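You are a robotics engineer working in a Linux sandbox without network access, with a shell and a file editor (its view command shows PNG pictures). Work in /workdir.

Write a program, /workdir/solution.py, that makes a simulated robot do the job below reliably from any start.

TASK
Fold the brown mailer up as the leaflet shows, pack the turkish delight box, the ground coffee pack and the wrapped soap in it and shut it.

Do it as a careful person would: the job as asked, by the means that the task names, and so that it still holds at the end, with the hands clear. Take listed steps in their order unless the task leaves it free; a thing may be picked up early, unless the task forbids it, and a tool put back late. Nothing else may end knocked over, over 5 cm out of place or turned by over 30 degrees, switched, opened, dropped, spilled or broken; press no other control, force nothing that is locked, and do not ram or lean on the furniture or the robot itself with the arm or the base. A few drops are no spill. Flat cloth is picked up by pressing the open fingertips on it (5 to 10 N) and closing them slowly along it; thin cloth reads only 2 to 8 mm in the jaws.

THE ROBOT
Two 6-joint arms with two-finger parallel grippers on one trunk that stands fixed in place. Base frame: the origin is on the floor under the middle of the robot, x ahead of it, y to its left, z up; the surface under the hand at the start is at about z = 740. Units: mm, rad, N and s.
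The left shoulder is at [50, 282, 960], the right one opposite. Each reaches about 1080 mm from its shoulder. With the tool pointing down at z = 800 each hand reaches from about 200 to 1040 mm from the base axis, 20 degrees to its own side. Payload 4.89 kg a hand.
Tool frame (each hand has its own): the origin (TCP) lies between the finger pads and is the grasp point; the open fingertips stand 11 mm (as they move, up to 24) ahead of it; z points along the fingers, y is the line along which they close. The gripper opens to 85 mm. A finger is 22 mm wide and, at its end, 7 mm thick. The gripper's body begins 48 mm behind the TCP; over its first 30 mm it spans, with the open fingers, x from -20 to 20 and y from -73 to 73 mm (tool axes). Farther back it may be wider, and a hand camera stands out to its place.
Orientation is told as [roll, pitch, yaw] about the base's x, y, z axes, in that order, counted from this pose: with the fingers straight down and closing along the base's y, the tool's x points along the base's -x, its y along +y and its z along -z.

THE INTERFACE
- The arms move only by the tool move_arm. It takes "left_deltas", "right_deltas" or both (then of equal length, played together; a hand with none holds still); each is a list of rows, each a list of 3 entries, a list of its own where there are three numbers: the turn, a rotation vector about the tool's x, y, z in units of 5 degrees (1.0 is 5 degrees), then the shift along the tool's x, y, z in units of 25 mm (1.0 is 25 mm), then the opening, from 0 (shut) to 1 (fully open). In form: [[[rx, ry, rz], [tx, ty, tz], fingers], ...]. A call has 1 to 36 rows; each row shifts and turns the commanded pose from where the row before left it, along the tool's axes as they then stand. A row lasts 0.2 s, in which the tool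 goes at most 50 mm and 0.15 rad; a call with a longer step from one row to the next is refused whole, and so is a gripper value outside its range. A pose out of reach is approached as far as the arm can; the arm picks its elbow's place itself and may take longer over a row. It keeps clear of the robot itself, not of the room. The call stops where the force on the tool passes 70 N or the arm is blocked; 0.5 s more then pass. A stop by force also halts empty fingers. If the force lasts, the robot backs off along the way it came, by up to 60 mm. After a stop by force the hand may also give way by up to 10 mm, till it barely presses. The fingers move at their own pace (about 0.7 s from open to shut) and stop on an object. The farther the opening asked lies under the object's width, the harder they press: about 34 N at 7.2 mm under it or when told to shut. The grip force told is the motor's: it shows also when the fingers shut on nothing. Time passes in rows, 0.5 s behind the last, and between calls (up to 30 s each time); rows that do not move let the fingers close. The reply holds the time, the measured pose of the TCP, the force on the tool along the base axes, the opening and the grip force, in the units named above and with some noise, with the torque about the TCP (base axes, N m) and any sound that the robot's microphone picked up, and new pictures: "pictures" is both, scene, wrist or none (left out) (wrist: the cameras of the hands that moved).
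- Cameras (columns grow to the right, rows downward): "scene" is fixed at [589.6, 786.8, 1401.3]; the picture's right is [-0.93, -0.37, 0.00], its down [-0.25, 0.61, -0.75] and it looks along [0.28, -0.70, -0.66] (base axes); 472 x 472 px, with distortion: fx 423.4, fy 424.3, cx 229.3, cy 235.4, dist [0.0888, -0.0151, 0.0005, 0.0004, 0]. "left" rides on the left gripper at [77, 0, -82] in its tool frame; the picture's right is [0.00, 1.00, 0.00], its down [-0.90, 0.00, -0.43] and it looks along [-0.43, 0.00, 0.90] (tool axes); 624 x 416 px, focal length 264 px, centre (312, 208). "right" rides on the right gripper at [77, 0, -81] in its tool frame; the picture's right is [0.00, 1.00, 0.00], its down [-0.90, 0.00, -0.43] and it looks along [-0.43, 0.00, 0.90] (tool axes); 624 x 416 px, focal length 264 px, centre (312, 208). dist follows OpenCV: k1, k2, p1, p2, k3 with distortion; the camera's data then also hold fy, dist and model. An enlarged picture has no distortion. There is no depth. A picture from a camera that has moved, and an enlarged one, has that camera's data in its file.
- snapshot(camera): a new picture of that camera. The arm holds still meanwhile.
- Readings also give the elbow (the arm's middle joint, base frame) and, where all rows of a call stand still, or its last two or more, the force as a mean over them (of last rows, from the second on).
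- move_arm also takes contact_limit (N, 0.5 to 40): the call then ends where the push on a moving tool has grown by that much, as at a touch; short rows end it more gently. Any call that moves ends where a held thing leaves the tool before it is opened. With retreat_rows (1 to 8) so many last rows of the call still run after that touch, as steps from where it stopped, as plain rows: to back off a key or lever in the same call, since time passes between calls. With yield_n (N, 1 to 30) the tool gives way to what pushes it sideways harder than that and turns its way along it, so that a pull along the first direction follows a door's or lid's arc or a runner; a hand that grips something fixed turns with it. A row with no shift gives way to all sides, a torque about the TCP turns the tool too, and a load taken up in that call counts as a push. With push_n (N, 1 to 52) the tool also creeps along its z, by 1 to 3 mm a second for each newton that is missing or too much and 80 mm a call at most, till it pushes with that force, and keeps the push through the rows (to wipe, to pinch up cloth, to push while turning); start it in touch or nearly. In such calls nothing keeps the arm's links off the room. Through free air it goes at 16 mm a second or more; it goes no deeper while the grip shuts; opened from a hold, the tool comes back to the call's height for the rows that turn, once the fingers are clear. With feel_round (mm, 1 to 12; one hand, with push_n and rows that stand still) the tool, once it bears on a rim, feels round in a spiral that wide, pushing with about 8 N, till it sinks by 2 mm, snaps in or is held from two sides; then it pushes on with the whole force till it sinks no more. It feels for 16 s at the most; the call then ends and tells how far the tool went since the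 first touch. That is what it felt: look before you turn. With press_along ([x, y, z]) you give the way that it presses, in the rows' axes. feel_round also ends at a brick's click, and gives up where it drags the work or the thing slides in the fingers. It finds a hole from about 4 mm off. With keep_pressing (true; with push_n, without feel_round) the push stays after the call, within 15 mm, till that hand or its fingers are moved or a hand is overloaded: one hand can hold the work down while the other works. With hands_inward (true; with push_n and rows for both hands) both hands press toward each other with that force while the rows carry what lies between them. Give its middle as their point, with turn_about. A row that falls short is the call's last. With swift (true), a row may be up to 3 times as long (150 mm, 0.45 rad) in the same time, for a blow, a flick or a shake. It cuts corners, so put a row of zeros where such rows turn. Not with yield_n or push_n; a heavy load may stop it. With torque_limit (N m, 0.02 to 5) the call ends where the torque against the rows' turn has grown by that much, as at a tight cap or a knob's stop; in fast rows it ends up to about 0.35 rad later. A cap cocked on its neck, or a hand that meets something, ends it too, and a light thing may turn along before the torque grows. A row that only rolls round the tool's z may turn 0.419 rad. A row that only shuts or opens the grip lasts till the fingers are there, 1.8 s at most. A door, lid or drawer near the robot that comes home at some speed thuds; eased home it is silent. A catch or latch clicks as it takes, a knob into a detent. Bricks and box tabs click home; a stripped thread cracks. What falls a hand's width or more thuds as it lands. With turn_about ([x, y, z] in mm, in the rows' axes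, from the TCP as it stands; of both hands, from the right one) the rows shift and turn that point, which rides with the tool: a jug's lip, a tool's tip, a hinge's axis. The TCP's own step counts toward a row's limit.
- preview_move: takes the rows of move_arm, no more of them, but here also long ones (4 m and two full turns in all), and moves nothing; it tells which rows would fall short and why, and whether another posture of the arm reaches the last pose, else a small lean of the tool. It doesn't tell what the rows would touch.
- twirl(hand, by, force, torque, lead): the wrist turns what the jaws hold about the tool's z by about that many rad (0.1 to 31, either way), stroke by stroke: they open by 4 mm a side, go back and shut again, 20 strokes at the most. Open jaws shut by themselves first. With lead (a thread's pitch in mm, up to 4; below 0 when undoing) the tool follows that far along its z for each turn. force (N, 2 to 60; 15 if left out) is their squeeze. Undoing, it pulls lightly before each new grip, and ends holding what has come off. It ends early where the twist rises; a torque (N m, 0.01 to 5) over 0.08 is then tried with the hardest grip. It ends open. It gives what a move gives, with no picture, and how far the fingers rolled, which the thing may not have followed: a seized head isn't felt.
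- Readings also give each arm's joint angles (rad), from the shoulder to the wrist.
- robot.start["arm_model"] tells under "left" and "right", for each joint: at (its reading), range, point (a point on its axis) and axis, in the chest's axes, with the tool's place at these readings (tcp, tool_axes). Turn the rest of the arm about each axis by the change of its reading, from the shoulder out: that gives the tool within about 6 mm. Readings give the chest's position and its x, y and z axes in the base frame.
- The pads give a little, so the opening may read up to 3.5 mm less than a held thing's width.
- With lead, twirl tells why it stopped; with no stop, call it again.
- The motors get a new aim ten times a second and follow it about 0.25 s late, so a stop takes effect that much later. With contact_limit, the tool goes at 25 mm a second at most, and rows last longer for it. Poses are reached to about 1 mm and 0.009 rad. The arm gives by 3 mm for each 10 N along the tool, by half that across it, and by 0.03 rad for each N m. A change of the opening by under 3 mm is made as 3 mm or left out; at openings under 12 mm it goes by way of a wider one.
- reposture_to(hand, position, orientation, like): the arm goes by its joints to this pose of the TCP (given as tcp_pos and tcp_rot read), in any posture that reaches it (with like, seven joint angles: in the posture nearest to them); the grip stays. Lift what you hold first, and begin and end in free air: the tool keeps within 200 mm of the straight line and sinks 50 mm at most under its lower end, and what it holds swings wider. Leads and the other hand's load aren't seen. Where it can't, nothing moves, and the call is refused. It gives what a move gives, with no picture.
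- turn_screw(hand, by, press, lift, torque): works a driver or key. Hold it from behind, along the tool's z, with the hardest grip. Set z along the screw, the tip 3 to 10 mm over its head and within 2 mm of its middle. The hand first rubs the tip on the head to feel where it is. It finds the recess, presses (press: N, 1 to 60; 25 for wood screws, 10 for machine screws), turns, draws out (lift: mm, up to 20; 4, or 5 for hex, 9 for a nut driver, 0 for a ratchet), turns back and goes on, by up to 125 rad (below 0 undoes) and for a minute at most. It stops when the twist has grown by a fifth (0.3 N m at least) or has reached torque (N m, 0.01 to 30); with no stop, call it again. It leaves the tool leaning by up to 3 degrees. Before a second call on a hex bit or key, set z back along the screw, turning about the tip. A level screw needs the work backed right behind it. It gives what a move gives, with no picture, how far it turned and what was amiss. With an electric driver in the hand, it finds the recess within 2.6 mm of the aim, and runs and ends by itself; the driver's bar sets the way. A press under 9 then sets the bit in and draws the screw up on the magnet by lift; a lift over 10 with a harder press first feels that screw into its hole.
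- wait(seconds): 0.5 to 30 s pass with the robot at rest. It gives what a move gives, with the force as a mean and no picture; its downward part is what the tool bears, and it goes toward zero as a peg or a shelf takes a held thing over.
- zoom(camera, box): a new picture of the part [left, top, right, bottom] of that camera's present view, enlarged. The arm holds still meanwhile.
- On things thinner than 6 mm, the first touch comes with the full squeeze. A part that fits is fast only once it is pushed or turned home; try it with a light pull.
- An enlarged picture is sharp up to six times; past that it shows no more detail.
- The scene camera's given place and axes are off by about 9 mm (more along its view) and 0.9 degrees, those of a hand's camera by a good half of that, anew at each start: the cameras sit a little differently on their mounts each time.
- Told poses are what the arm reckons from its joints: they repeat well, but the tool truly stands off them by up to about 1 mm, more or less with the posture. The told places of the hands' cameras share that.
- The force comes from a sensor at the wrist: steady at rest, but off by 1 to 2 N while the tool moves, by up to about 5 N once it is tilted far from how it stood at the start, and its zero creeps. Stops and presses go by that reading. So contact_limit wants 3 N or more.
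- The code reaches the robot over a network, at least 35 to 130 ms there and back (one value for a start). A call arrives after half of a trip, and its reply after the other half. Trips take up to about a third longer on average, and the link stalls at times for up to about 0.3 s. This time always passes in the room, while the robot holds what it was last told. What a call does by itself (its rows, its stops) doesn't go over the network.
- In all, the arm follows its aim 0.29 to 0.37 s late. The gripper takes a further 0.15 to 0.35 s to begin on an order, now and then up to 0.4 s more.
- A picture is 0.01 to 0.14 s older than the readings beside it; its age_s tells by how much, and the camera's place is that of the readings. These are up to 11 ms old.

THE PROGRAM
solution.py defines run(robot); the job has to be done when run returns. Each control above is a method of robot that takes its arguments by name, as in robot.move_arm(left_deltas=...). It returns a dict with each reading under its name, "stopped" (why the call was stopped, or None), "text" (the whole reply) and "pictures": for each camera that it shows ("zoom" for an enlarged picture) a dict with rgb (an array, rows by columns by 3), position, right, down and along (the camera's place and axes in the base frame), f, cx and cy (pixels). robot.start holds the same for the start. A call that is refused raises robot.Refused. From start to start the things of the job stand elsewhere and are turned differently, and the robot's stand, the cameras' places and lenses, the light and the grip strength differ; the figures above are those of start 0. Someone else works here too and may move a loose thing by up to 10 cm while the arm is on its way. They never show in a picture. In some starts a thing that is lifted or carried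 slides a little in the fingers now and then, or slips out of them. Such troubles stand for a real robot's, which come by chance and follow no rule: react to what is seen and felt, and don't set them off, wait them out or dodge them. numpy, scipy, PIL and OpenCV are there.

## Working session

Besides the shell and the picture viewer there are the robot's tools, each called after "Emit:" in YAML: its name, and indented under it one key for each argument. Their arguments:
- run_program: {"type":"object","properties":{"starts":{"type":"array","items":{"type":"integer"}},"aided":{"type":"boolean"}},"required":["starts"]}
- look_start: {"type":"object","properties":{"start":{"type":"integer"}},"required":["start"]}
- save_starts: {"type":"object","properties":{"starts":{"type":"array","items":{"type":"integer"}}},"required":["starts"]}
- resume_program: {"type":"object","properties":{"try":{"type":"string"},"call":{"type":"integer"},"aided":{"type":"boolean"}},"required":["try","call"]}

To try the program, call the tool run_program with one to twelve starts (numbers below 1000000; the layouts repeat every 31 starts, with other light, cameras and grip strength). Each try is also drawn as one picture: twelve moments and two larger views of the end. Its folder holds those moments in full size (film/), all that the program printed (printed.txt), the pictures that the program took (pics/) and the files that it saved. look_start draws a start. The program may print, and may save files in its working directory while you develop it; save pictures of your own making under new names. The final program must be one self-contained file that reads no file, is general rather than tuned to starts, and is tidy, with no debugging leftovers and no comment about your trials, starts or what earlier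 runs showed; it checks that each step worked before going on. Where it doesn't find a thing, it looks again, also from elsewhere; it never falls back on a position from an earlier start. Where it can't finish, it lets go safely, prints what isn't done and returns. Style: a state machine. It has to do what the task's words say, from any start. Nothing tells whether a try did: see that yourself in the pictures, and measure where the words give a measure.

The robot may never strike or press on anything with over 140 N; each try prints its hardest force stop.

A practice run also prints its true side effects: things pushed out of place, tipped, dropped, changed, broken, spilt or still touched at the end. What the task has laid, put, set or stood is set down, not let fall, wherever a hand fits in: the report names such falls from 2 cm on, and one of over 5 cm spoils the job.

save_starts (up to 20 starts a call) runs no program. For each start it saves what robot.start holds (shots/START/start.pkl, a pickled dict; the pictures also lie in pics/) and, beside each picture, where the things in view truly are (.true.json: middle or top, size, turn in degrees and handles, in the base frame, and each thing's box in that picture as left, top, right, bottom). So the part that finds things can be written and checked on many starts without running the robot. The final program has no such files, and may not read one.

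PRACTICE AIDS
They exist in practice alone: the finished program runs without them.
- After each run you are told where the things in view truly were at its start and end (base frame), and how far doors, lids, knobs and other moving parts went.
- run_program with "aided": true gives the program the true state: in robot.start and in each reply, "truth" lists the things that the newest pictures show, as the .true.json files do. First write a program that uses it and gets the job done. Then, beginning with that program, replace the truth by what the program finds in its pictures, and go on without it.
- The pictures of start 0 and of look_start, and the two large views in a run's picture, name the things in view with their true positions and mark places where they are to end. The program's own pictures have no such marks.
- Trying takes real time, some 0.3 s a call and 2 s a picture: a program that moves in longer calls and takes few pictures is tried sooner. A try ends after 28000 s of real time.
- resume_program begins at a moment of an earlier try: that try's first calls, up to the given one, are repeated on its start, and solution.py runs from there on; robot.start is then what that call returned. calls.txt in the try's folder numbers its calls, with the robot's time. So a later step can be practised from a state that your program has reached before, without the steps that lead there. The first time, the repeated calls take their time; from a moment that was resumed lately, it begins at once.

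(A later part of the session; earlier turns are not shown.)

```bash
cd /workdir; ls runs; cut -c1-200 runs/017_start0/log.txt | tail -n +14
```

```text
003_start0
004_start0
005_start0
006_start0
007_start0
008_start0
009_start0
010_start0
011_start0
012_start0
013_start0
014_start0
015_start0
016_start0
017_start0
017_start2
#14 t26 raise_back_wall l:[102.   44.9   4.7] e[0.6 0.4 1.2] F[ 0.3 -0.1  4.7] w0.0
#15 t30 raise_back_wall r:[-64.9 -15.2  91.2] e[ 1.8 -0.2 -0. ] F[ 3.4  5.2 -2.2] w2.9
#16 t32 raise_back_wall l:[101.7 215.2  66.9] e[ 0.4  0.7 -0.1] F[ 0.6  0.2 -0.7] w0.0
#17 t34 raise_back_wall r:[-94.4 -15.3   1.2] e[ 0.6 -0.3 -0.3] F[0.3 6.1 0.2] w2.9
  locate (639,239,0.3) t0 
#19 t39 crease_back_wall l:[187.6 125.1  30.5] e[0.3 1.2 0. ] F[ 1.3 -0.6 -0.8] w0.0
       (638,239,0.3) t0 BW=27
#21 t42 crease_back_wall l:[-10.1 112.1  89.5] e[ 1.3  1.  -0.1] F[ 2.8 -0.   0.7] w0.0
       (637,240,0.3) t7 BW=127 FW=7 LLW=8 LID=4
#23 t44 crease_back_wall l:[32.3  4.9 39. ] e[ 1.8 -0.   1.2] F[1.8 0.9 3.6] w0.0
       (638,239,-0.0) t0 BW=136
#25 t48 flatten l:[26.8  4.2 25.6] e[ 4.6  0.5 14.6] F[ 2.   3.  34.1] w0.0
       (638,239,-0.0) t0 BW=151 LBE=-34 RBE=-34
#27 t52 flatten l:[23.7  4.5 16. ] e[1.5 0.7 9. ] F[-3.2  1.3 23.3] w0.0
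       (638,239,-0.0) t0 BW=162 LBE=-77 RBE=-77
#29 t53 flatten l:[31.8  5.4 37.2] e[ 1.3  0.5 -0.6] F[ 1.2 -0.1 -0.4] w0.0
       (638,239,0.3) t0 BW=138 LBE=-38 RBE=-38
#31 t57 crease_back_wall l:[ 74.2 207.6 120.4] e[ 0.3  1.  -0.3] F[ 2.6 -0.3 -0.9] w0.0
       (639,239,0.3) t0 BW=94 LBE=-37
  locate (639,239,0.3) t0 BW=94 LBE=-37
#34 t62 hold_down l:[  8.9 185.7   7.1] e[ 0.9  0.1 -0.6] F[ 1.4 -0.1  1.1] w69.9
       (639,239,0.3) t0 BW=94 LBE=-37
#36 t64 press l:[  9.9 185.3   4.6] e[ 1.9 -0.4 -3.1] F[-2.4 -4.6 30.5] w73.6
       (639,239,0.3) t0 BW=94 LBE=-37
#38 t66 press l:[  9.5 185.3   4.6] e[ 2.2  1.  -3.1] F[-2.5 -1.5 32.4] w73.6
       (639,239,0.3) t0 BW=94 LBE=-37
#40 t71 fold_front_wall r:[-80.6 -16.   29.9] e[-0.4 -1.   0.6] F[-1.3  3.8  2.4] w2.9
       (640,239,0.3) t0 BW=93 FW=56 LBE=-37
#42 t76 fold_front_wall r:[-104.4  -34.    17.6] e[ 0.8 -1.1 -0.4] F[0.1 2.9 1.2] w0.0
       (640,239,0.3) t0 BW=93 FW=47 LBE=-37
#44 t78 fold_front_wall r:[-27.6 -14.5  41.1] e[-1.3 -0.4  0.1] F[-3.9  4.2  1.4] w0.0
       (643,240,1.2) t0 BW=93 FW=133 LBE=-37
#46 t82 flatten r:[-16.6 -14.1  27.8] e[-1.3  0.3 16.8] F[-10.   -0.9  30.2] w0.0
       (643,240,1.5) t0 BW=93 FW=152 LBE=-37 LFE=-35 RFE=-35
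#48 t86 flatten r:[-12.7 -14.2  19.9] e[ 2.6  0.2 12.9] F[ 0.8  2.9 22.3] w0.0
       (643,240,1.5) t0 BW=93 FW=162 LBE=-37 LFE=-76 RBE=-37 RFE=-76
#50 t88 flatten r:[-26.9 -15.4  40.2] e[-0.6 -1.4 -0.8] F[-0.7  2.9  1. ] w0.0
       (643,240,1.5) t0 BW=93 FW=134 LBE=-37 LFE=-38 RFE=-38
#52 t90 fold_front_wall r:[-86.3 -29.   99.9] e[-0.4 -1.6 -1.9] F[0.3 2.4 0.8] w0.0
       (643,240,1.5) t0 FW=93 LBE=-37 LFE=-38 RFE=-38
      TEXT stopped in row 4 (left hand): the held thing left the tool; the commanded pose is now the measured one
#55 t93 unpress l:[  7.2 184.   42.6] e[-0.  -0.2 -0.1] F[ 1.1 -0.2 -0.6] w69.9
       (643,239,1.2) t0 FW=93 LBE=-37 LFE=-38 RFE=-38
#56 t93 unpress l:[  7.2 184.   42.6] e[-0.  -0.2 -0.1] F[ 1.1 -0.2 -0.6] w69.9
       (643,239,1.2) t0 FW=93 LBE=-37 LFE=-38 RFE=-38
  locate (643,239,1.2) t0 FW=93 LBE=-37 LFE=-38 RFE=-38
#59 t99 pinch r:[-61.3 -42.2  27.5] e[ 0.2 -0.2  0.5] F[-0.1  2.9  0.8] w2.9
       (643,239,1.2) t0 BW=93 FW=90 LBE=-37 LFE=-38 RFE=-38
  locate (643,239,1.2) t0 BW=93 FW=90 LBE=-37 LFE=-38 RFE=-38
#62 t103 fold_ear l:[-132.1  129.2   28.3] e[-0.5  0.4  0.3] F[ 0.9 -0.7  0. ] w0.0
       (643,239,1.2) t0 BW=91 FW=90 LFE=-38 RBE=-37 RFE=-38
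#64 t107 fold_ear l:[-38.2  63.7  28.1] e[0.2 0.9 0.1] F[ 1.2  0.1 -0.2] w0.0
       (642,239,1.5) t0 BW=90 FW=90 LBE=-37 LFE=162 RFE=-38
#66 t109 fold_ear l:[-41.2 112.9 171.9] e[ 0.1 -0.6  0.7] F[ 1.3 -0.5 -0.6] w0.0
       (643,239,1.0) t0 BW=90 FW=90 LFE=85 RBE=-37 RFE=-38
#68 t111 fold_ear l:[132.2 130.1  19.9] e[ 0.2  0.1 -0.1] F[ 1.8 -0.2 -0.7] w0.0
       (643,239,1.5) t0 BW=89 FW=90 LBE=-37 LFE=85 RFE=-38
#70 t115 fold_ear l:[38.4 57.8 19.8] e[-0.4 -0.  -0.2] F[ 0.1 -0.7  0.2] w0.0
       (643,239,0.9) t0 BW=84 FW=90 LBE=159 LFE=85 RFE=-38
#72 t117 fold_ear l:[-14.9 184.8 107.5] e[ 0.6 -0.6 -0.1] F[ 1.6 -0.7 -1.7] w0.0
       (643,239,1.5) t0 BW=82 FW=90 LBE=83 LFE=85 RFE=-38
#74 t120 let_go r:[ -62.1 -152.1  137.7] e[-0.6 -0.1  0.7] F[-0.8  3.6  0.5] w35.9
       (643,239,1.5) t0 LBE=83 LFE=85 RFE=-38
  locate (643,239,1.5) t0 LBE=83 LFE=85 RFE=-38
#77 t126 pinch l:[-61.7  42.3  26.9] e[-0.2  0.3 -0.1] F[ 1.1  0.4 -0.6] w2.9
       (643,240,1.0) t0 BW=83 FW=90 LBE=83 LFE=85 RFE=-38
  locate (643,240,1.0) t0 BW=83 FW=90 LBE=83 LFE=85 RFE=-38
#80 t130 fold_ear r:[-132.3 -129.1   29. ] e[-0.7 -0.3  1. ] F[0.4 3.  0.7] w0.0
       (643,240,1.5) t0 BW=83 FW=90 LBE=83 LFE=85 RFE=-38
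#82 t134 fold_ear r:[-39.7 -63.7  29.2] e[-1.3 -0.9  1.2] F[0.9 0.7 0.1] w0.0
       (642,240,1.2) t0 BW=83 FW=90 LBE=83 LFE=85 RBE=-37 RFE=166
#84 t136 fold_ear r:[ -42.2 -114.6  171.9] e[-1.  -1.   0.6] F[-0.3  1.9  0.8] w0.0
       (642,240,1.0) t0 BW=83 FW=90 LBE=83 LFE=85 RFE=87
#86 t138 fold_ear r:[ 130.9 -130.3   21.5] e[-1.1 -0.3  1.5] F[0.2 5.7 0.1] w0.0
       (643,240,1.5) t0 BW=83 FW=90 LBE=83 LFE=85 RBE=-37
#88 t142 fold_ear r:[ 37.7 -58.4  20.8] e[-1.  -0.5  0.8] F[-1.   5.3  0.6] w0.0
       (643,240,1.7) t0 BW=83 FW=90 LBE=83 LFE=85 RBE=157 RFE=87
#90 t144 fold_ear r:[ -15.9 -185.8  108.8] e[-0.4 -0.4  1.2] F[-0.5  5.5  0. ] w0.0
       (642,240,1.5) t0 BW=81 FW=90 LBE=83 LFE=85 RFE=87
  locate (642,240,1.5) t0 BW=81 FW=90 LBE=83 LFE=85 RFE=87
#93 t146 roll_side l:[-62.   50.6  40.2] e[-0.5  0.4  0.2] F[ 0.7 -1.  -0.4] w2.9 r:[  -0.6 -250.2   41.1] e[-0.6 -0.2  1.1] F[-0.8  4.8  0.9] w0.0
       (641,244,1.2) t14 BW=81 FW=90 LBE=83 LFE=85 LOW=14 RFE=87
#95 t147 roll_side r:[  -1.2 -204.8   36.9] e[-1.2  0.2  0.9] F[0.3 4.7 0.5] w0.0
       (641,244,1.2) t14 BW=81 FW=90 LBE=83 LFE=85 LOW=14 RBE=82 RFE=87
#97 t149 roll_side l:[-61.6  42.   27.4] e[-0.1  0.   0.4] F[1.4 0.4 1.9] w2.9 r:[  -1.2 -207.8   46.3] e[-1.2 -0.4  0.8] F[ 0.   4.5 -0.4] w0.0
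       (642,240,1.2) t1 BW=81 FW=90 LBE=83 LFE=85 RBE=82 RFE=87 RIW=7 ROW=22 RWT=8
#99 t153 roll_side r:[ -0.9 -73.3  59.1] e[-0.9 -0.2  1.1] F[-0.4  3.4  3.1] w61.9
       (642,241,1.5) t0 BW=82 FW=90 LBE=83 LFE=85 RBE=91 RFE=90 RIW=25 ROW=90 RWT=58
#101 t155 roll_side r:[ -1.3 -77.   31.7] e[-1.3 -0.5  1.7] F[1.5 2.9 3.5] w50.7
       (641,241,1.5) t0 BW=84 FW=90 LBE=83 LFE=85 RBE=91 RFE=90 RIW=36 ROW=89 RWT=88
#103 t156 roll_side r:[ -1.1 -83.8  23. ] e[-1.1 -0.2  0.9] F[-0.2  2.2  3.5] w33.5
       (642,241,1.5) t0 BW=85 FW=90 LBE=83 LFE=85 RBE=89 RFE=90 RIW=57 ROW=89 RWT=92
#105 t158 roll_side r:[ -0.7 -87.5  21.4] e[-0.7 -0.2  1.2] F[0.8 2.7 1.7] w26.0
       (642,241,1.5) t0 BW=85 FW=90 LBE=83 LFE=85 RBE=90 RFE=90 RIW=65 ROW=89 RWT=94
#107 t160 roll_side r:[ -1.2 -89.5  21.3] e[-1.2  1.6  2.3] F[-1.3  4.5  2.7] w22.9
       (642,240,1.2) t0 BW=85 FW=90 LBE=83 LFE=85 RBE=89 RFE=90 RIW=70 ROW=89 RWT=92
#109 t161 roll_side r:[ -0.6 -93.4  23.1] e[-0.6  1.7  4.4] F[-0.2  6.2  6.3] w15.6
       (641,239,1.5) t0 BW=85 FW=90 LBE=83 LFE=85 RBE=90 RFE=90 RIW=99 ROW=89 RWT=74
#111 t163 roll_side r:[ -0.3 -95.   23.6] e[-0.3  0.   4.9] F[-0.6  1.3  8.6] w9.1
       (642,241,1.5) t0 BW=85 FW=90 LBE=83 LFE=85 RBE=90 RFE=90 RIW=111 ROW=90 RWT=69
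#113 t167 roll_side r:[-18.4 -95.4  86.6] e[-0.2 -0.3  0.3] F[ 0.1 -0.   1.4] w30.4
       (641,241,1.2) t0 FW=90 LBE=83 LFE=85 RBE=90 RFE=90 RIW=104 ROW=90 RWT=75
#115 t169 let_go l:[-61.4 152.1 137.6] e[0.1 0.1 0.6] F[ 1.1 -0.1 -0.4] w35.9
       (641,241,1.0) t0 BW=85 FW=90 LFE=85 RBE=90 RFE=90 RIW=104 ROW=90 RWT=75
  locate (641,241,1.0) t0 BW=85 FW=90 LFE=85 RBE=90 RFE=90 RIW=104 ROW=90 RWT=75
#118 t176 pinch r:[-62.3 -42.4  27.8] e[-0.8 -0.4  0.8] F[0.1 2.6 0.9] w2.9
       (641,240,1.0) t0 BW=85 FW=90 LFE=85 RBE=90 RFE=90 RIW=104 ROW=90 RWT=76
  locate (641,240,1.0) t0 BW=85 FW=90 LFE=85 RBE=90 RFE=90 RIW=104 ROW=90 RWT=76
#121 t180 roll_side r:[-61.9 -50.7  41. ] e[-0.4 -0.5  1. ] F[-0.6  4.1  0.9] w2.9 l:[  0.8 250.3  40.4] e[0.8 0.3 0.4] F[ 1.1 -0.9 -0.3] w0.0
       (641,236,1.2) t14 BW=85 FW=90 LFE=85 RBE=90 RFE=90 RIW=103 ROW=90 RWT=76
#123 t181 roll_side l:[  0.5 205.2  36.2] e[0.5 0.2 0.2] F[ 1.6  0.3 -0.7] w0.0
       (641,236,1.2) t14 BW=85 FW=90 LFE=85 RBE=90 RFE=90 RIW=103 ROW=90 RWT=76
#125 t182 roll_side r:[-62.1 -42.2  28. ] e[-0.6 -0.2  1. ] F[0.3 2.1 1.9] w2.9 l:[  0.4 208.   45.7] e[0.4 0.6 0.1] F[ 1.1 -0.4 -1.9] w0.0
       (640,240,1.5) t0 BW=85 FW=90 LFE=85 LIW=7 LOW=22 LWT=8 RBE=90 RFE=90 RIW=103 ROW=90 RWT=76
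#127 t186 roll_side l:[-0.  73.6 58.7] e[-0.   0.5  0.7] F[1.1 0.6 3. ] w61.9
       (641,239,1.2) t0 FW=90 LBE=90 LFE=90 LIW=12 LOW=90 LWT=71 RFE=90 RIW=103 ROW=90 RWT=76
#129 t188 roll_side l:[ 0.  77.1 31.1] e[0.  0.5 1. ] F[ 0.2 -0.5  2.6] w49.1
       (641,239,1.2) t0 FW=90 LBE=90 LFE=90 LIW=28 LOW=90 LWT=98 RBE=90 RFE=90 RIW=103 ROW=90 RWT=76
#131 t191 roll_side l:[-0.4 83.8 22.8] e[-0.4  0.1  0.6] F[ 0.5 -1.5  2.1] w33.3
       (641,239,1.5) t0 FW=90 LBE=90 LFE=90 LIW=52 LOW=90 LWT=99 RBE=90 RFE=90 RIW=103 ROW=90 RWT=76
#133 t193 roll_side l:[ 0.  86.8 21.3] e[ 0.  -0.5  1.1] F[-0.8 -3.7  1. ] w26.0
       (641,240,1.5) t0 FW=90 LBE=90 LFE=90 LIW=60 LOW=90 LWT=99 RBE=90 RFE=90 RIW=103 ROW=90 RWT=76
#135 t194 roll_side l:[-0.3 88.8 21.8] e[-0.3 -2.3  2.7] F[-1.6 -9.3  8.5] w23.7
       (640,241,1.5) t0 FW=90 LBE=89 LFE=90 LIW=64 LOW=89 LWT=97 RBE=90 RFE=90 RIW=103 ROW=90 RWT=76
#137 t196 roll_side l:[-0.6 91.  22.4] e[-0.6 -4.   3.7] F[ -1.9 -14.5   7.9] w23.1
       (640,243,1.5) t0 FW=90 LBE=90 LFE=90 LIW=67 LOW=89 LWT=95 RBE=90 RFE=90 RIW=103 ROW=90 RWT=76
#139 t198 roll_side l:[-0.8 92.4 23.3] e[-0.8 -2.7  4.6] F[-3.  -9.6 11.8] w20.3
       (640,243,1.5) t0 FW=90 LBE=89 LFE=90 LIW=80 LOW=89 LWT=86 RBE=90 RFE=90 RIW=103 ROW=90 RWT=76
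#141 t202 roll_side l:[-18.1  95.4  86.4] e[0.  0.4 0.1] F[-0.  -0.2 -0.6] w30.4
       (640,239,1.5) t0 FW=90 LBE=90 LFE=90 LIW=99 LOW=90 LWT=80 RFE=90 RIW=103 ROW=90 RWT=77
      TEXT heard: click, click
#143 t205 let_go r:[ -62.1 -152.5  138.1] e[-0.6 -0.5  1.1] F[-0.1  3.6  0.8] w35.9
       (640,239,1.0) t0 FW=90 LBE=90 LFE=90 LIW=99 LOW=90 LWT=80 RFE=90 RWT=77
```

```bash
cd /workdir; grep -n "TEXT" runs/017_start2/log.txt | cut -c1-250; grep -A1 roll_side runs/017_start2/log.txt | cut -c1-200; tail -3 runs/017_start2/log.txt; cat runs/017_start0/printed.txt | head
```

```text
51:      TEXT stopped in row 4 (left hand): the held thing left the tool; the commanded pose is now the measured one
99:      TEXT stopped in row 6 (right hand): the held thing left the tool; the commanded pose is now the measured one
130:      TEXT stopped in row 6 (left hand): the held thing left the tool; the commanded pose is now the measured one
#90 t140 roll_side l:[-61.7  50.4  40.6] e[-0.2  0.2  0.6] F[-0.8 -0.6  2.1] w2.7 r:[  -0.9 -250.6   40.5] e[-0.9 -0.6  0.5] F[0.9 0.3 3.1] w0.0
       (743,318,0.6) t14 BW=81 FW=90 LBE=83 LFE=86 LOW=13 RFE=87
#92 t141 roll_side r:[  -1.  -206.    37.1] e[-1.  -1.   1.1] F[ 0.3 -0.7  2.9] w0.0
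       (743,318,0.6) t14 BW=81 FW=90 LBE=83 LFE=86 LOW=13 RBE=82 RFE=87
#94 t142 roll_side l:[-61.7  41.9  27.3] e[-0.2 -0.1  0.3] F[-0.3  0.7  3.1] w2.7 r:[  -0.6 -208.2   46. ] e[-0.6 -0.8  0.4] F[ 1.1 -0.3  2.1] w0.0
       (743,315,0.9) t0 BW=81 FW=90 LBE=83 LFE=86 RBE=82 RFE=87 RIW=7 ROW=22 RWT=8
#96 t145 roll_side r:[ -0.9 -73.9  59.3] e[-0.9 -0.8  1.3] F[ 0.5 -0.6  3.5] w64.0
       (743,315,0.9) t0 BW=82 FW=90 LBE=83 LFE=86 RBE=93 RFE=90 RIW=12 ROW=90 RWT=70
--
#99 t149 roll_side r:[ -0.  -77.1  30.3] e[-0.  -0.5  0.3] F[-0.2  0.6  3.4] w52.3
       (743,315,0.9) t0 BW=83 FW=90 LBE=83 LFE=86 RBE=92 RFE=90 RIW=41 ROW=89 RWT=84
#100 t149 roll_side r:[ -0.  -77.1  30.3] e[-0.  -0.5  0.3] F[-0.2  0.6  3.4] w52.3
       (743,315,0.9) t0 BW=83 FW=90 LBE=83 LFE=86 RBE=92 RFE=90 RIW=41 ROW=89 RWT=84
#102 t151 roll_side r:[  0.4 -84.6  23.9] e[ 0.4 -0.9  1.7] F[ 1.3 -1.3  3.4] w30.8
       (743,317,1.2) t0 BW=84 FW=90 LBE=83 LFE=86 RBE=90 RFE=90 RIW=65 ROW=89 RWT=88
#104 t153 roll_side r:[  0.3 -88.   21.3] e[ 0.3 -0.8  1.1] F[ 0.6 -1.4  3.2] w24.6
       (743,316,0.9) t0 BW=84 FW=90 LBE=83 LFE=86 RBE=90 RFE=90 RIW=71 ROW=89 RWT=90
#106 t155 roll_side r:[ -0.1 -90.5  20.8] e[-0.1  0.6  1.8] F[1.  1.9 4.2] w21.4
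       (742,315,0.9) t0 BW=84 FW=90 LBE=83 LFE=86 RBE=89 RFE=90 RIW=77 ROW=89 RWT=88
#108 t157 roll_side r:[ -0.1 -92.8  22.3] e[-0.1  2.3  3.6] F[-1.3  4.3  6.1] w17.2
       (743,315,0.9) t0 BW=84 FW=90 LBE=83 LFE=86 RBE=90 RFE=90 RIW=98 ROW=90 RWT=74
#110 t163 roll_side r:[  0.4 -95.   22.8] e[0.4 0.1 4.1] F[-0.3 -0.8  7.2] w9.4
       (743,316,1.2) t0 BW=84 FW=90 LBE=83 LFE=86 RBE=90 RFE=90 RIW=110 ROW=90 RWT=71
#112 t166 roll_side r:[-17.9 -95.3  86.2] e[ 0.3 -0.2 -0.1] F[-0.5  0.4  0.1] w29.6
       (743,315,0.9) t0 FW=90 LBE=83 LFE=86 RBE=90 RFE=90 RIW=107 ROW=90 RWT=72
--
#120 t178 roll_side r:[-61.4 -50.6  40. ] e[ 0.1 -0.4  0. ] F[0.3 0.7 2.7] w2.7 l:[ -0.4 251.   41.2] e[-0.4  1.   1.2] F[0.6 0.1 2.2] w0.0
       (743,313,1.2) t14 BW=84 FW=90 LFE=86 RBE=90 RFE=90 RIW=106 ROW=90 RWT=73
#122 t180 roll_side l:[ -0.6 207.2  37.5] e[-0.6  2.2  1.5] F[0.5 4.4 2.7] w0.0
       (743,311,1.2) t14 BW=84 FW=90 LFE=86 RBE=90 RFE=90 RIW=106 ROW=90 RWT=73
#124 t181 roll_side r:[-60.7 -42.4  27.7] e[ 0.8 -0.4  0.7] F[-0.  -0.5  5.3] w2.7 l:[ -0.2 208.4  46.1] e[-0.2  0.9  0.5] F[0.4 0.2 0.6] w0.0
       (743,316,0.9) t1 FW=90 LBE=83 LFE=86 LIW=7 LOW=22 LWT=8 RBE=90 RFE=90 RIW=106 ROW=90 RWT=73
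#126 t185 roll_side l:[-0.3 73.9 59.4] e[-0.3  0.7  1.4] F[-0.5  1.6  3. ] w62.0
       (744,315,0.9) t0 FW=90 LBE=90 LFE=90 LIW=11 LOW=90 LWT=71 RFE=90 RIW=106 ROW=90 RWT=74
--
#129 t188 roll_side l:[ 0.3 76.8 30.6] e[0.3 0.3 0.6] F[-1.   1.1  3.8] w51.1
       (744,315,0.9) t0 FW=90 LBE=90 LFE=90 LIW=28 LOW=90 LWT=95 RBE=90 RFE=90 RIW=106 ROW=90 RWT=74
#130 t188 roll_side l:[ 0.3 76.8 30.6] e[0.3 0.3 0.6] F[-1.   1.1  3.8] w51.1
       (744,315,0.9) t0 FW=90 LBE=90 LFE=90 LIW=28 LOW=90 LWT=95 RBE=90 RFE=90 RIW=106 ROW=90 RWT=74
#132 t190 roll_side l:[ 0.4 84.2 23.9] e[0.4 0.5 1.8] F[-0.3  1.6  4.8] w32.0
       (744,315,0.9) t0 FW=90 LBE=90 LFE=90 LIW=51 LOW=90 LWT=98 RBE=90 RFE=90 RIW=106 ROW=90 RWT=74
#134 t192 roll_side l:[ 0.6 87.7 22. ] e[0.6 0.5 1.9] F[-0.5  0.9  5.8] w25.0
       (744,315,0.9) t0 FW=90 LBE=90 LFE=90 LIW=61 LOW=90 LWT=98 RBE=90 RFE=90 RIW=106 ROW=90 RWT=74
#136 t194 roll_side l:[ 0.1 89.7 22.8] e[ 0.1 -1.4  3.8] F[-1.3 -1.7  8.3] w23.8
       (743,316,0.9) t0 FW=90 LBE=89 LFE=90 LIW=64 LOW=89 LWT=97 RBE=90 RFE=90 RIW=105 ROW=90 RWT=74
#138 t195 roll_side l:[ 0.  91.1 23.1] e[ 0.  -4.   4.4] F[ 0.8 -7.8  8.1] w23.0
       (743,317,0.9) t0 FW=90 LBE=89 LFE=90 LIW=65 LOW=89 LWT=97 RBE=90 RFE=90 RIW=105 ROW=90 RWT=74
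#140 t197 roll_side l:[ 0.  91.5 23.5] e[ 0.  -3.6  4.8] F[-0.6 -6.2 11.6] w22.6
       (743,317,0.9) t0 FW=90 LBE=89 LFE=90 LIW=66 LOW=89 LWT=96 RBE=90 RFE=90 RIW=105 ROW=90 RWT=74
#142 t199 roll_side l:[-17.8  95.4  85.1] e[ 0.3  0.3 -1.2] F[-0.1  0.6  0.8] w29.6
       (744,316,0.9) t0 FW=90 LBE=84 LFE=87 LIW=43 LOW=56 LWT=60 RFE=90 RIW=105 ROW=90 RWT=74
       (744,316,0.9) t0 FW=90 LBE=84 LFE=87 LIW=43 LOW=56 LWT=60 RFE=90 RIW=105 ROW=90 RWT=74
#144 t202 let_go r:[ -61.4 -152.6  136.8] e[-0.6  0.  -0.5] F[0.  0.1 2.4] w35.9
       (744,316,1.0) t0 FW=90 LBE=84 LFE=87 LIW=43 LOW=55 LWT=60 RFE=90 RWT=74
```

View /workdir/runs/017_start0/film.png

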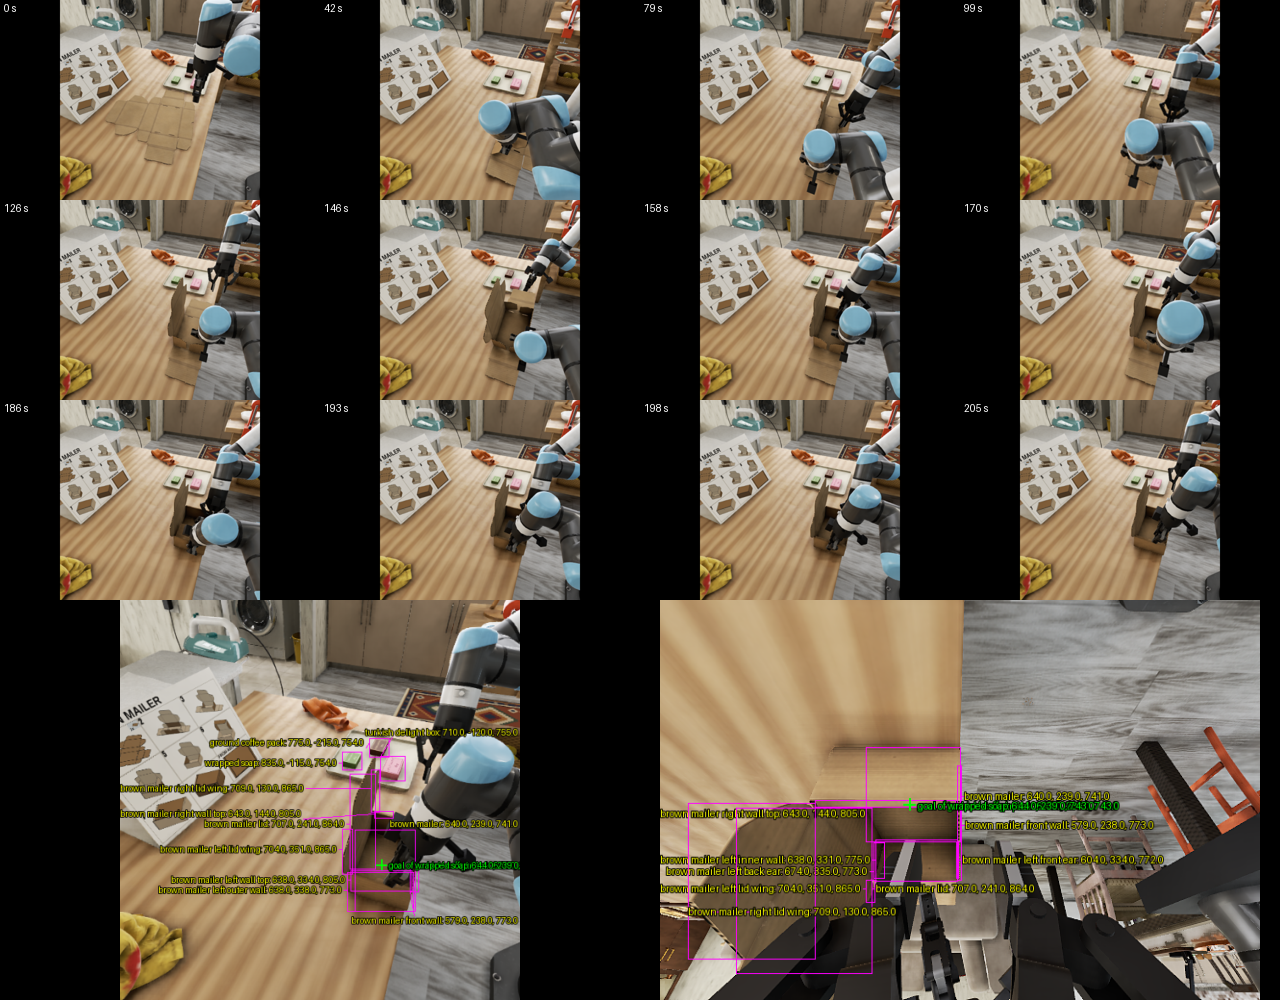

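```bash
cd /workdir; ls; ls dev src runs
```

```text
__pycache__
dev
m.png
m_left.png
m_right.png
m_scene.png
pics
runs
shots
solution.py
src
start0
dev:
aid.py
harness.py
lib0.py
lib1.py
mk.sh
mont.py
r15.py
r16.py
r17.py
rep.py
s.py
s1.py
t0.py
top.py

runs:
003_start0
004_start0
005_start0
006_start0
007_start0
008_start0
009_start0
010_start0
011_start0
012_start0
013_start0
014_start0
015_start0
016_start0
017_start0
017_start2

src:
a_geom.py
b_arms.py
d_job.py
```

```bash
cd /workdir; cat src/a_geom.py src/b_arms.py
```

```text
import re
from collections import namedtuple

import cv2
import numpy as np
from scipy import ndimage
from scipy.spatial.transform import Rotation

TABLE = 740.0
LEFT, RIGHT = 1, -1
HAND = {LEFT: "left", RIGHT: "right"}
DOWN = np.diag([-1.0, 1.0, -1.0])


# ---------------------------------------------------------------- geometry

def vec(*values):
    return np.array(values, float)


def sin(degrees):
    return np.sin(np.radians(degrees))


def cos(degrees):
    return np.cos(np.radians(degrees))


def rx(degrees):
    return Rotation.from_rotvec([np.radians(degrees), 0, 0]).as_matrix()


def ry(degrees):
    return Rotation.from_rotvec([0, np.radians(degrees), 0]).as_matrix()


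def rz(degrees):
    return Rotation.from_rotvec([0, 0, np.radians(degrees)]).as_matrix()


def tool(yaw=0, back=0, left=0):
    """Tool axes: fingers down, turned by yaw, leaned to the back (+x), then to the left (+y)."""
    return rx(-left) @ ry(back) @ rz(yaw) @ DOWN


def ramp(value, knots, levels):
    return float(np.interp(value, knots, levels))


def tip_ahead(width):
    """How far the fingertips stand ahead of the TCP at this opening."""
    return np.sqrt(57.5 ** 2 - (37 - (85 - width) / 2) ** 2) - 33


class Way(namedtuple("Way", "tip axes width rows", defaults=(None, None, None))):
    """A waypoint: the middle between the fingertips, the tool's axes and the opening."""

    def shifted(self, *offset):
        return self._replace(tip=self.tip + vec(*offset), rows=None)

    def backed(self, distance):
        return self.shifted(*(-distance * self.axes[:, 2]))

    def opened(self, width, rows=None):
        return self._replace(width=width, rows=rows)

    def turned(self, turn, pivot):
        return Way(pivot + turn @ (self.tip - pivot), turn @ self.axes, self.width)


def touching(point, normal, axes, width=0):
    """The waypoint at which the shut fingertips just touch a face at this point."""
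    corner = vec(11, 7 + width / 2, 0) * np.clip(-axes.T @ normal / 0.15, -1, 1)
    return Way(point - axes @ corner, axes, width)


class Frame(namedtuple("Frame", "x y yaw")):
    """A frame on the table. The mailer's has x towards the lid and y along the front wall."""

    @property
    def origin(self):
        return vec(self.x, self.y, TABLE)

    def point(self, *local):
        return self.origin + rz(self.yaw) @ vec(*local)

    def local(self, point):
        return rz(-self.yaw) @ (point - self.origin)

    def way(self, way):
        return way._replace(tip=self.point(*way.tip), axes=rz(self.yaw) @ way.axes)

    def local_way(self, way):
        return Way(self.local(way.tip), rz(-self.yaw) @ way.axes, way.width)


ROOM = Frame(0.0, 0.0, 0.0)


class Trouble(Exception):
    """A step did not work."""


# ---------------------------------------------------------------- arms

class Arms:
    """Moves the fingertips of both hands along waypoints."""

    def __init__(self, robot):
        self.robot = robot
        self.reply = robot.start
        self.aim = {}
        for side in HAND:
            self.aim[side] = self.measured(side, 0 if self.grip(side) > 5 else min(85, self.width(side)))
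        self.heard = ""

    def reading(self, side, name):
        return self.reply[f"{HAND[side]}_{name}"]

    def width(self, side):
        return self.reading(side, "grip_width")

    def grip(self, side):
        return self.reading(side, "finger_force")

    def force(self, side):
        return vec(*self.reading(side, "wrist_force"))

    def measured(self, side, width=None):
        width = self.aim[side].width if width is None else width
        axes = Rotation.from_euler("xyz", self.reading(side, "tcp_rot")).as_matrix() @ DOWN
        return Way(vec(*self.reading(side, "tcp_pos")) + axes[:, 2] * tip_ahead(width), axes, width)

    def where(self, side, frame=ROOM):
        return frame.local_way(self.aim[side])

    @staticmethod
    def spread(start, ways, step):
        """One waypoint for each row of a move."""
        rows = []
        for way in ways:
            turn = Rotation.from_matrix(start.axes.T @ way.axes).as_rotvec()
            shift = way.tip - start.tip
            count = way.rows or int(np.ceil(max(1, np.linalg.norm(shift) / step - 0.01, np.linalg.norm(turn) / 0.14,
                                                abs(way.width - start.width) / 30)))
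            for share in np.arange(1, count + 1) / count:
                rows.append(Way(start.tip + share * shift, start.axes @ Rotation.from_rotvec(share * turn).as_matrix(),
                                start.width + share * (way.width - start.width)))
            start = way
        return rows

    @staticmethod
    def deltas(start, rows):
        out = []
        for row in rows:
            turn = Rotation.from_matrix(start.axes.T @ row.axes).as_rotvec()
            shift = row.tip - row.axes[:, 2] * tip_ahead(row.width) - start.tip + start.axes[:, 2] * tip_ahead(start.width)
            out.append([(np.degrees(turn) / 5).tolist(), (start.axes.T @ shift / 25).tolist(), float(np.clip(row.width / 85, 0, 1))])
            start = row
        return out

    def go(self, frame, paths, step=44, **options):
        """Runs the paths {side: waypoints} together. Tells whether a touch ended them."""
        rows = {side: self.spread(self.aim[side], [frame.way(way) for way in ways], step) for side, ways in paths.items()}
        count = max(map(len, rows.values()))
        rows = {side: path + path[-1:] * (count - len(path)) for side, path in rows.items()}
        done = 0
        while done < count:
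            chunk = {side: path[done:done + 36] for side, path in rows.items()}
            deltas = {f"{HAND[side]}_deltas": self.deltas(self.aim[side], path) for side, path in chunk.items()}
            self.reply = self.robot.move_arm(**deltas, **options)
            self.heard += self.reply["text"]
            self.aim.update({side: path[-1] for side, path in chunk.items()})
            why = self.reply["stopped"]
            if not why and "out of reach" not in self.reply["text"]:
                done += 36
                continue
            found = re.search(r"stopped in row (\d+)", self.reply["text"])
            row = int(found.group(1)) if found else 36
            for side in HAND if why else chunk:
                self.aim[side] = self.measured(side, chunk[side][:row][-1].width if side in chunk else None)
            if why and "held thing left" in why:
                done += row
                if done >= count:
                    self.go(ROOM, {side: [ROOM.local_way(path[-1])] for side, path in rows.items()})
            elif why and "contact_limit" in options:
                return True
            else:
                raise Trouble(why or "a pose is out of reach")
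        return False

    def press(self, side, force):
        """Presses straight down with the fingertips and keeps pressing, with no sideways strain."""
        options = dict(push_n=force, keep_pressing=True, press_along=(self.aim[side].axes.T @ vec(0, 0, -1)).tolist())
        self.go(ROOM, {side: [self.where(side)._replace(rows=6)]}, **options)
        strain = self.force(side) * vec(1, 1, 0)
        if np.linalg.norm(strain) > 0.15 * force:
            eased = self.where(side).shifted(*(0.3 * strain))
            self.go(ROOM, {side: [eased._replace(rows=2), eased._replace(rows=2)]}, **options)
        if self.force(side)[2] < 0.6 * force:
            raise Trouble("the fingertips do not bear on the card")

    def unpress(self, side, height=35):
        lifted = self.where(side).shifted(0, 0, height)
        self.go(ROOM, {side: [lifted._replace(rows=3), lifted]})
        self.aim[side] = self.measured(side)
```

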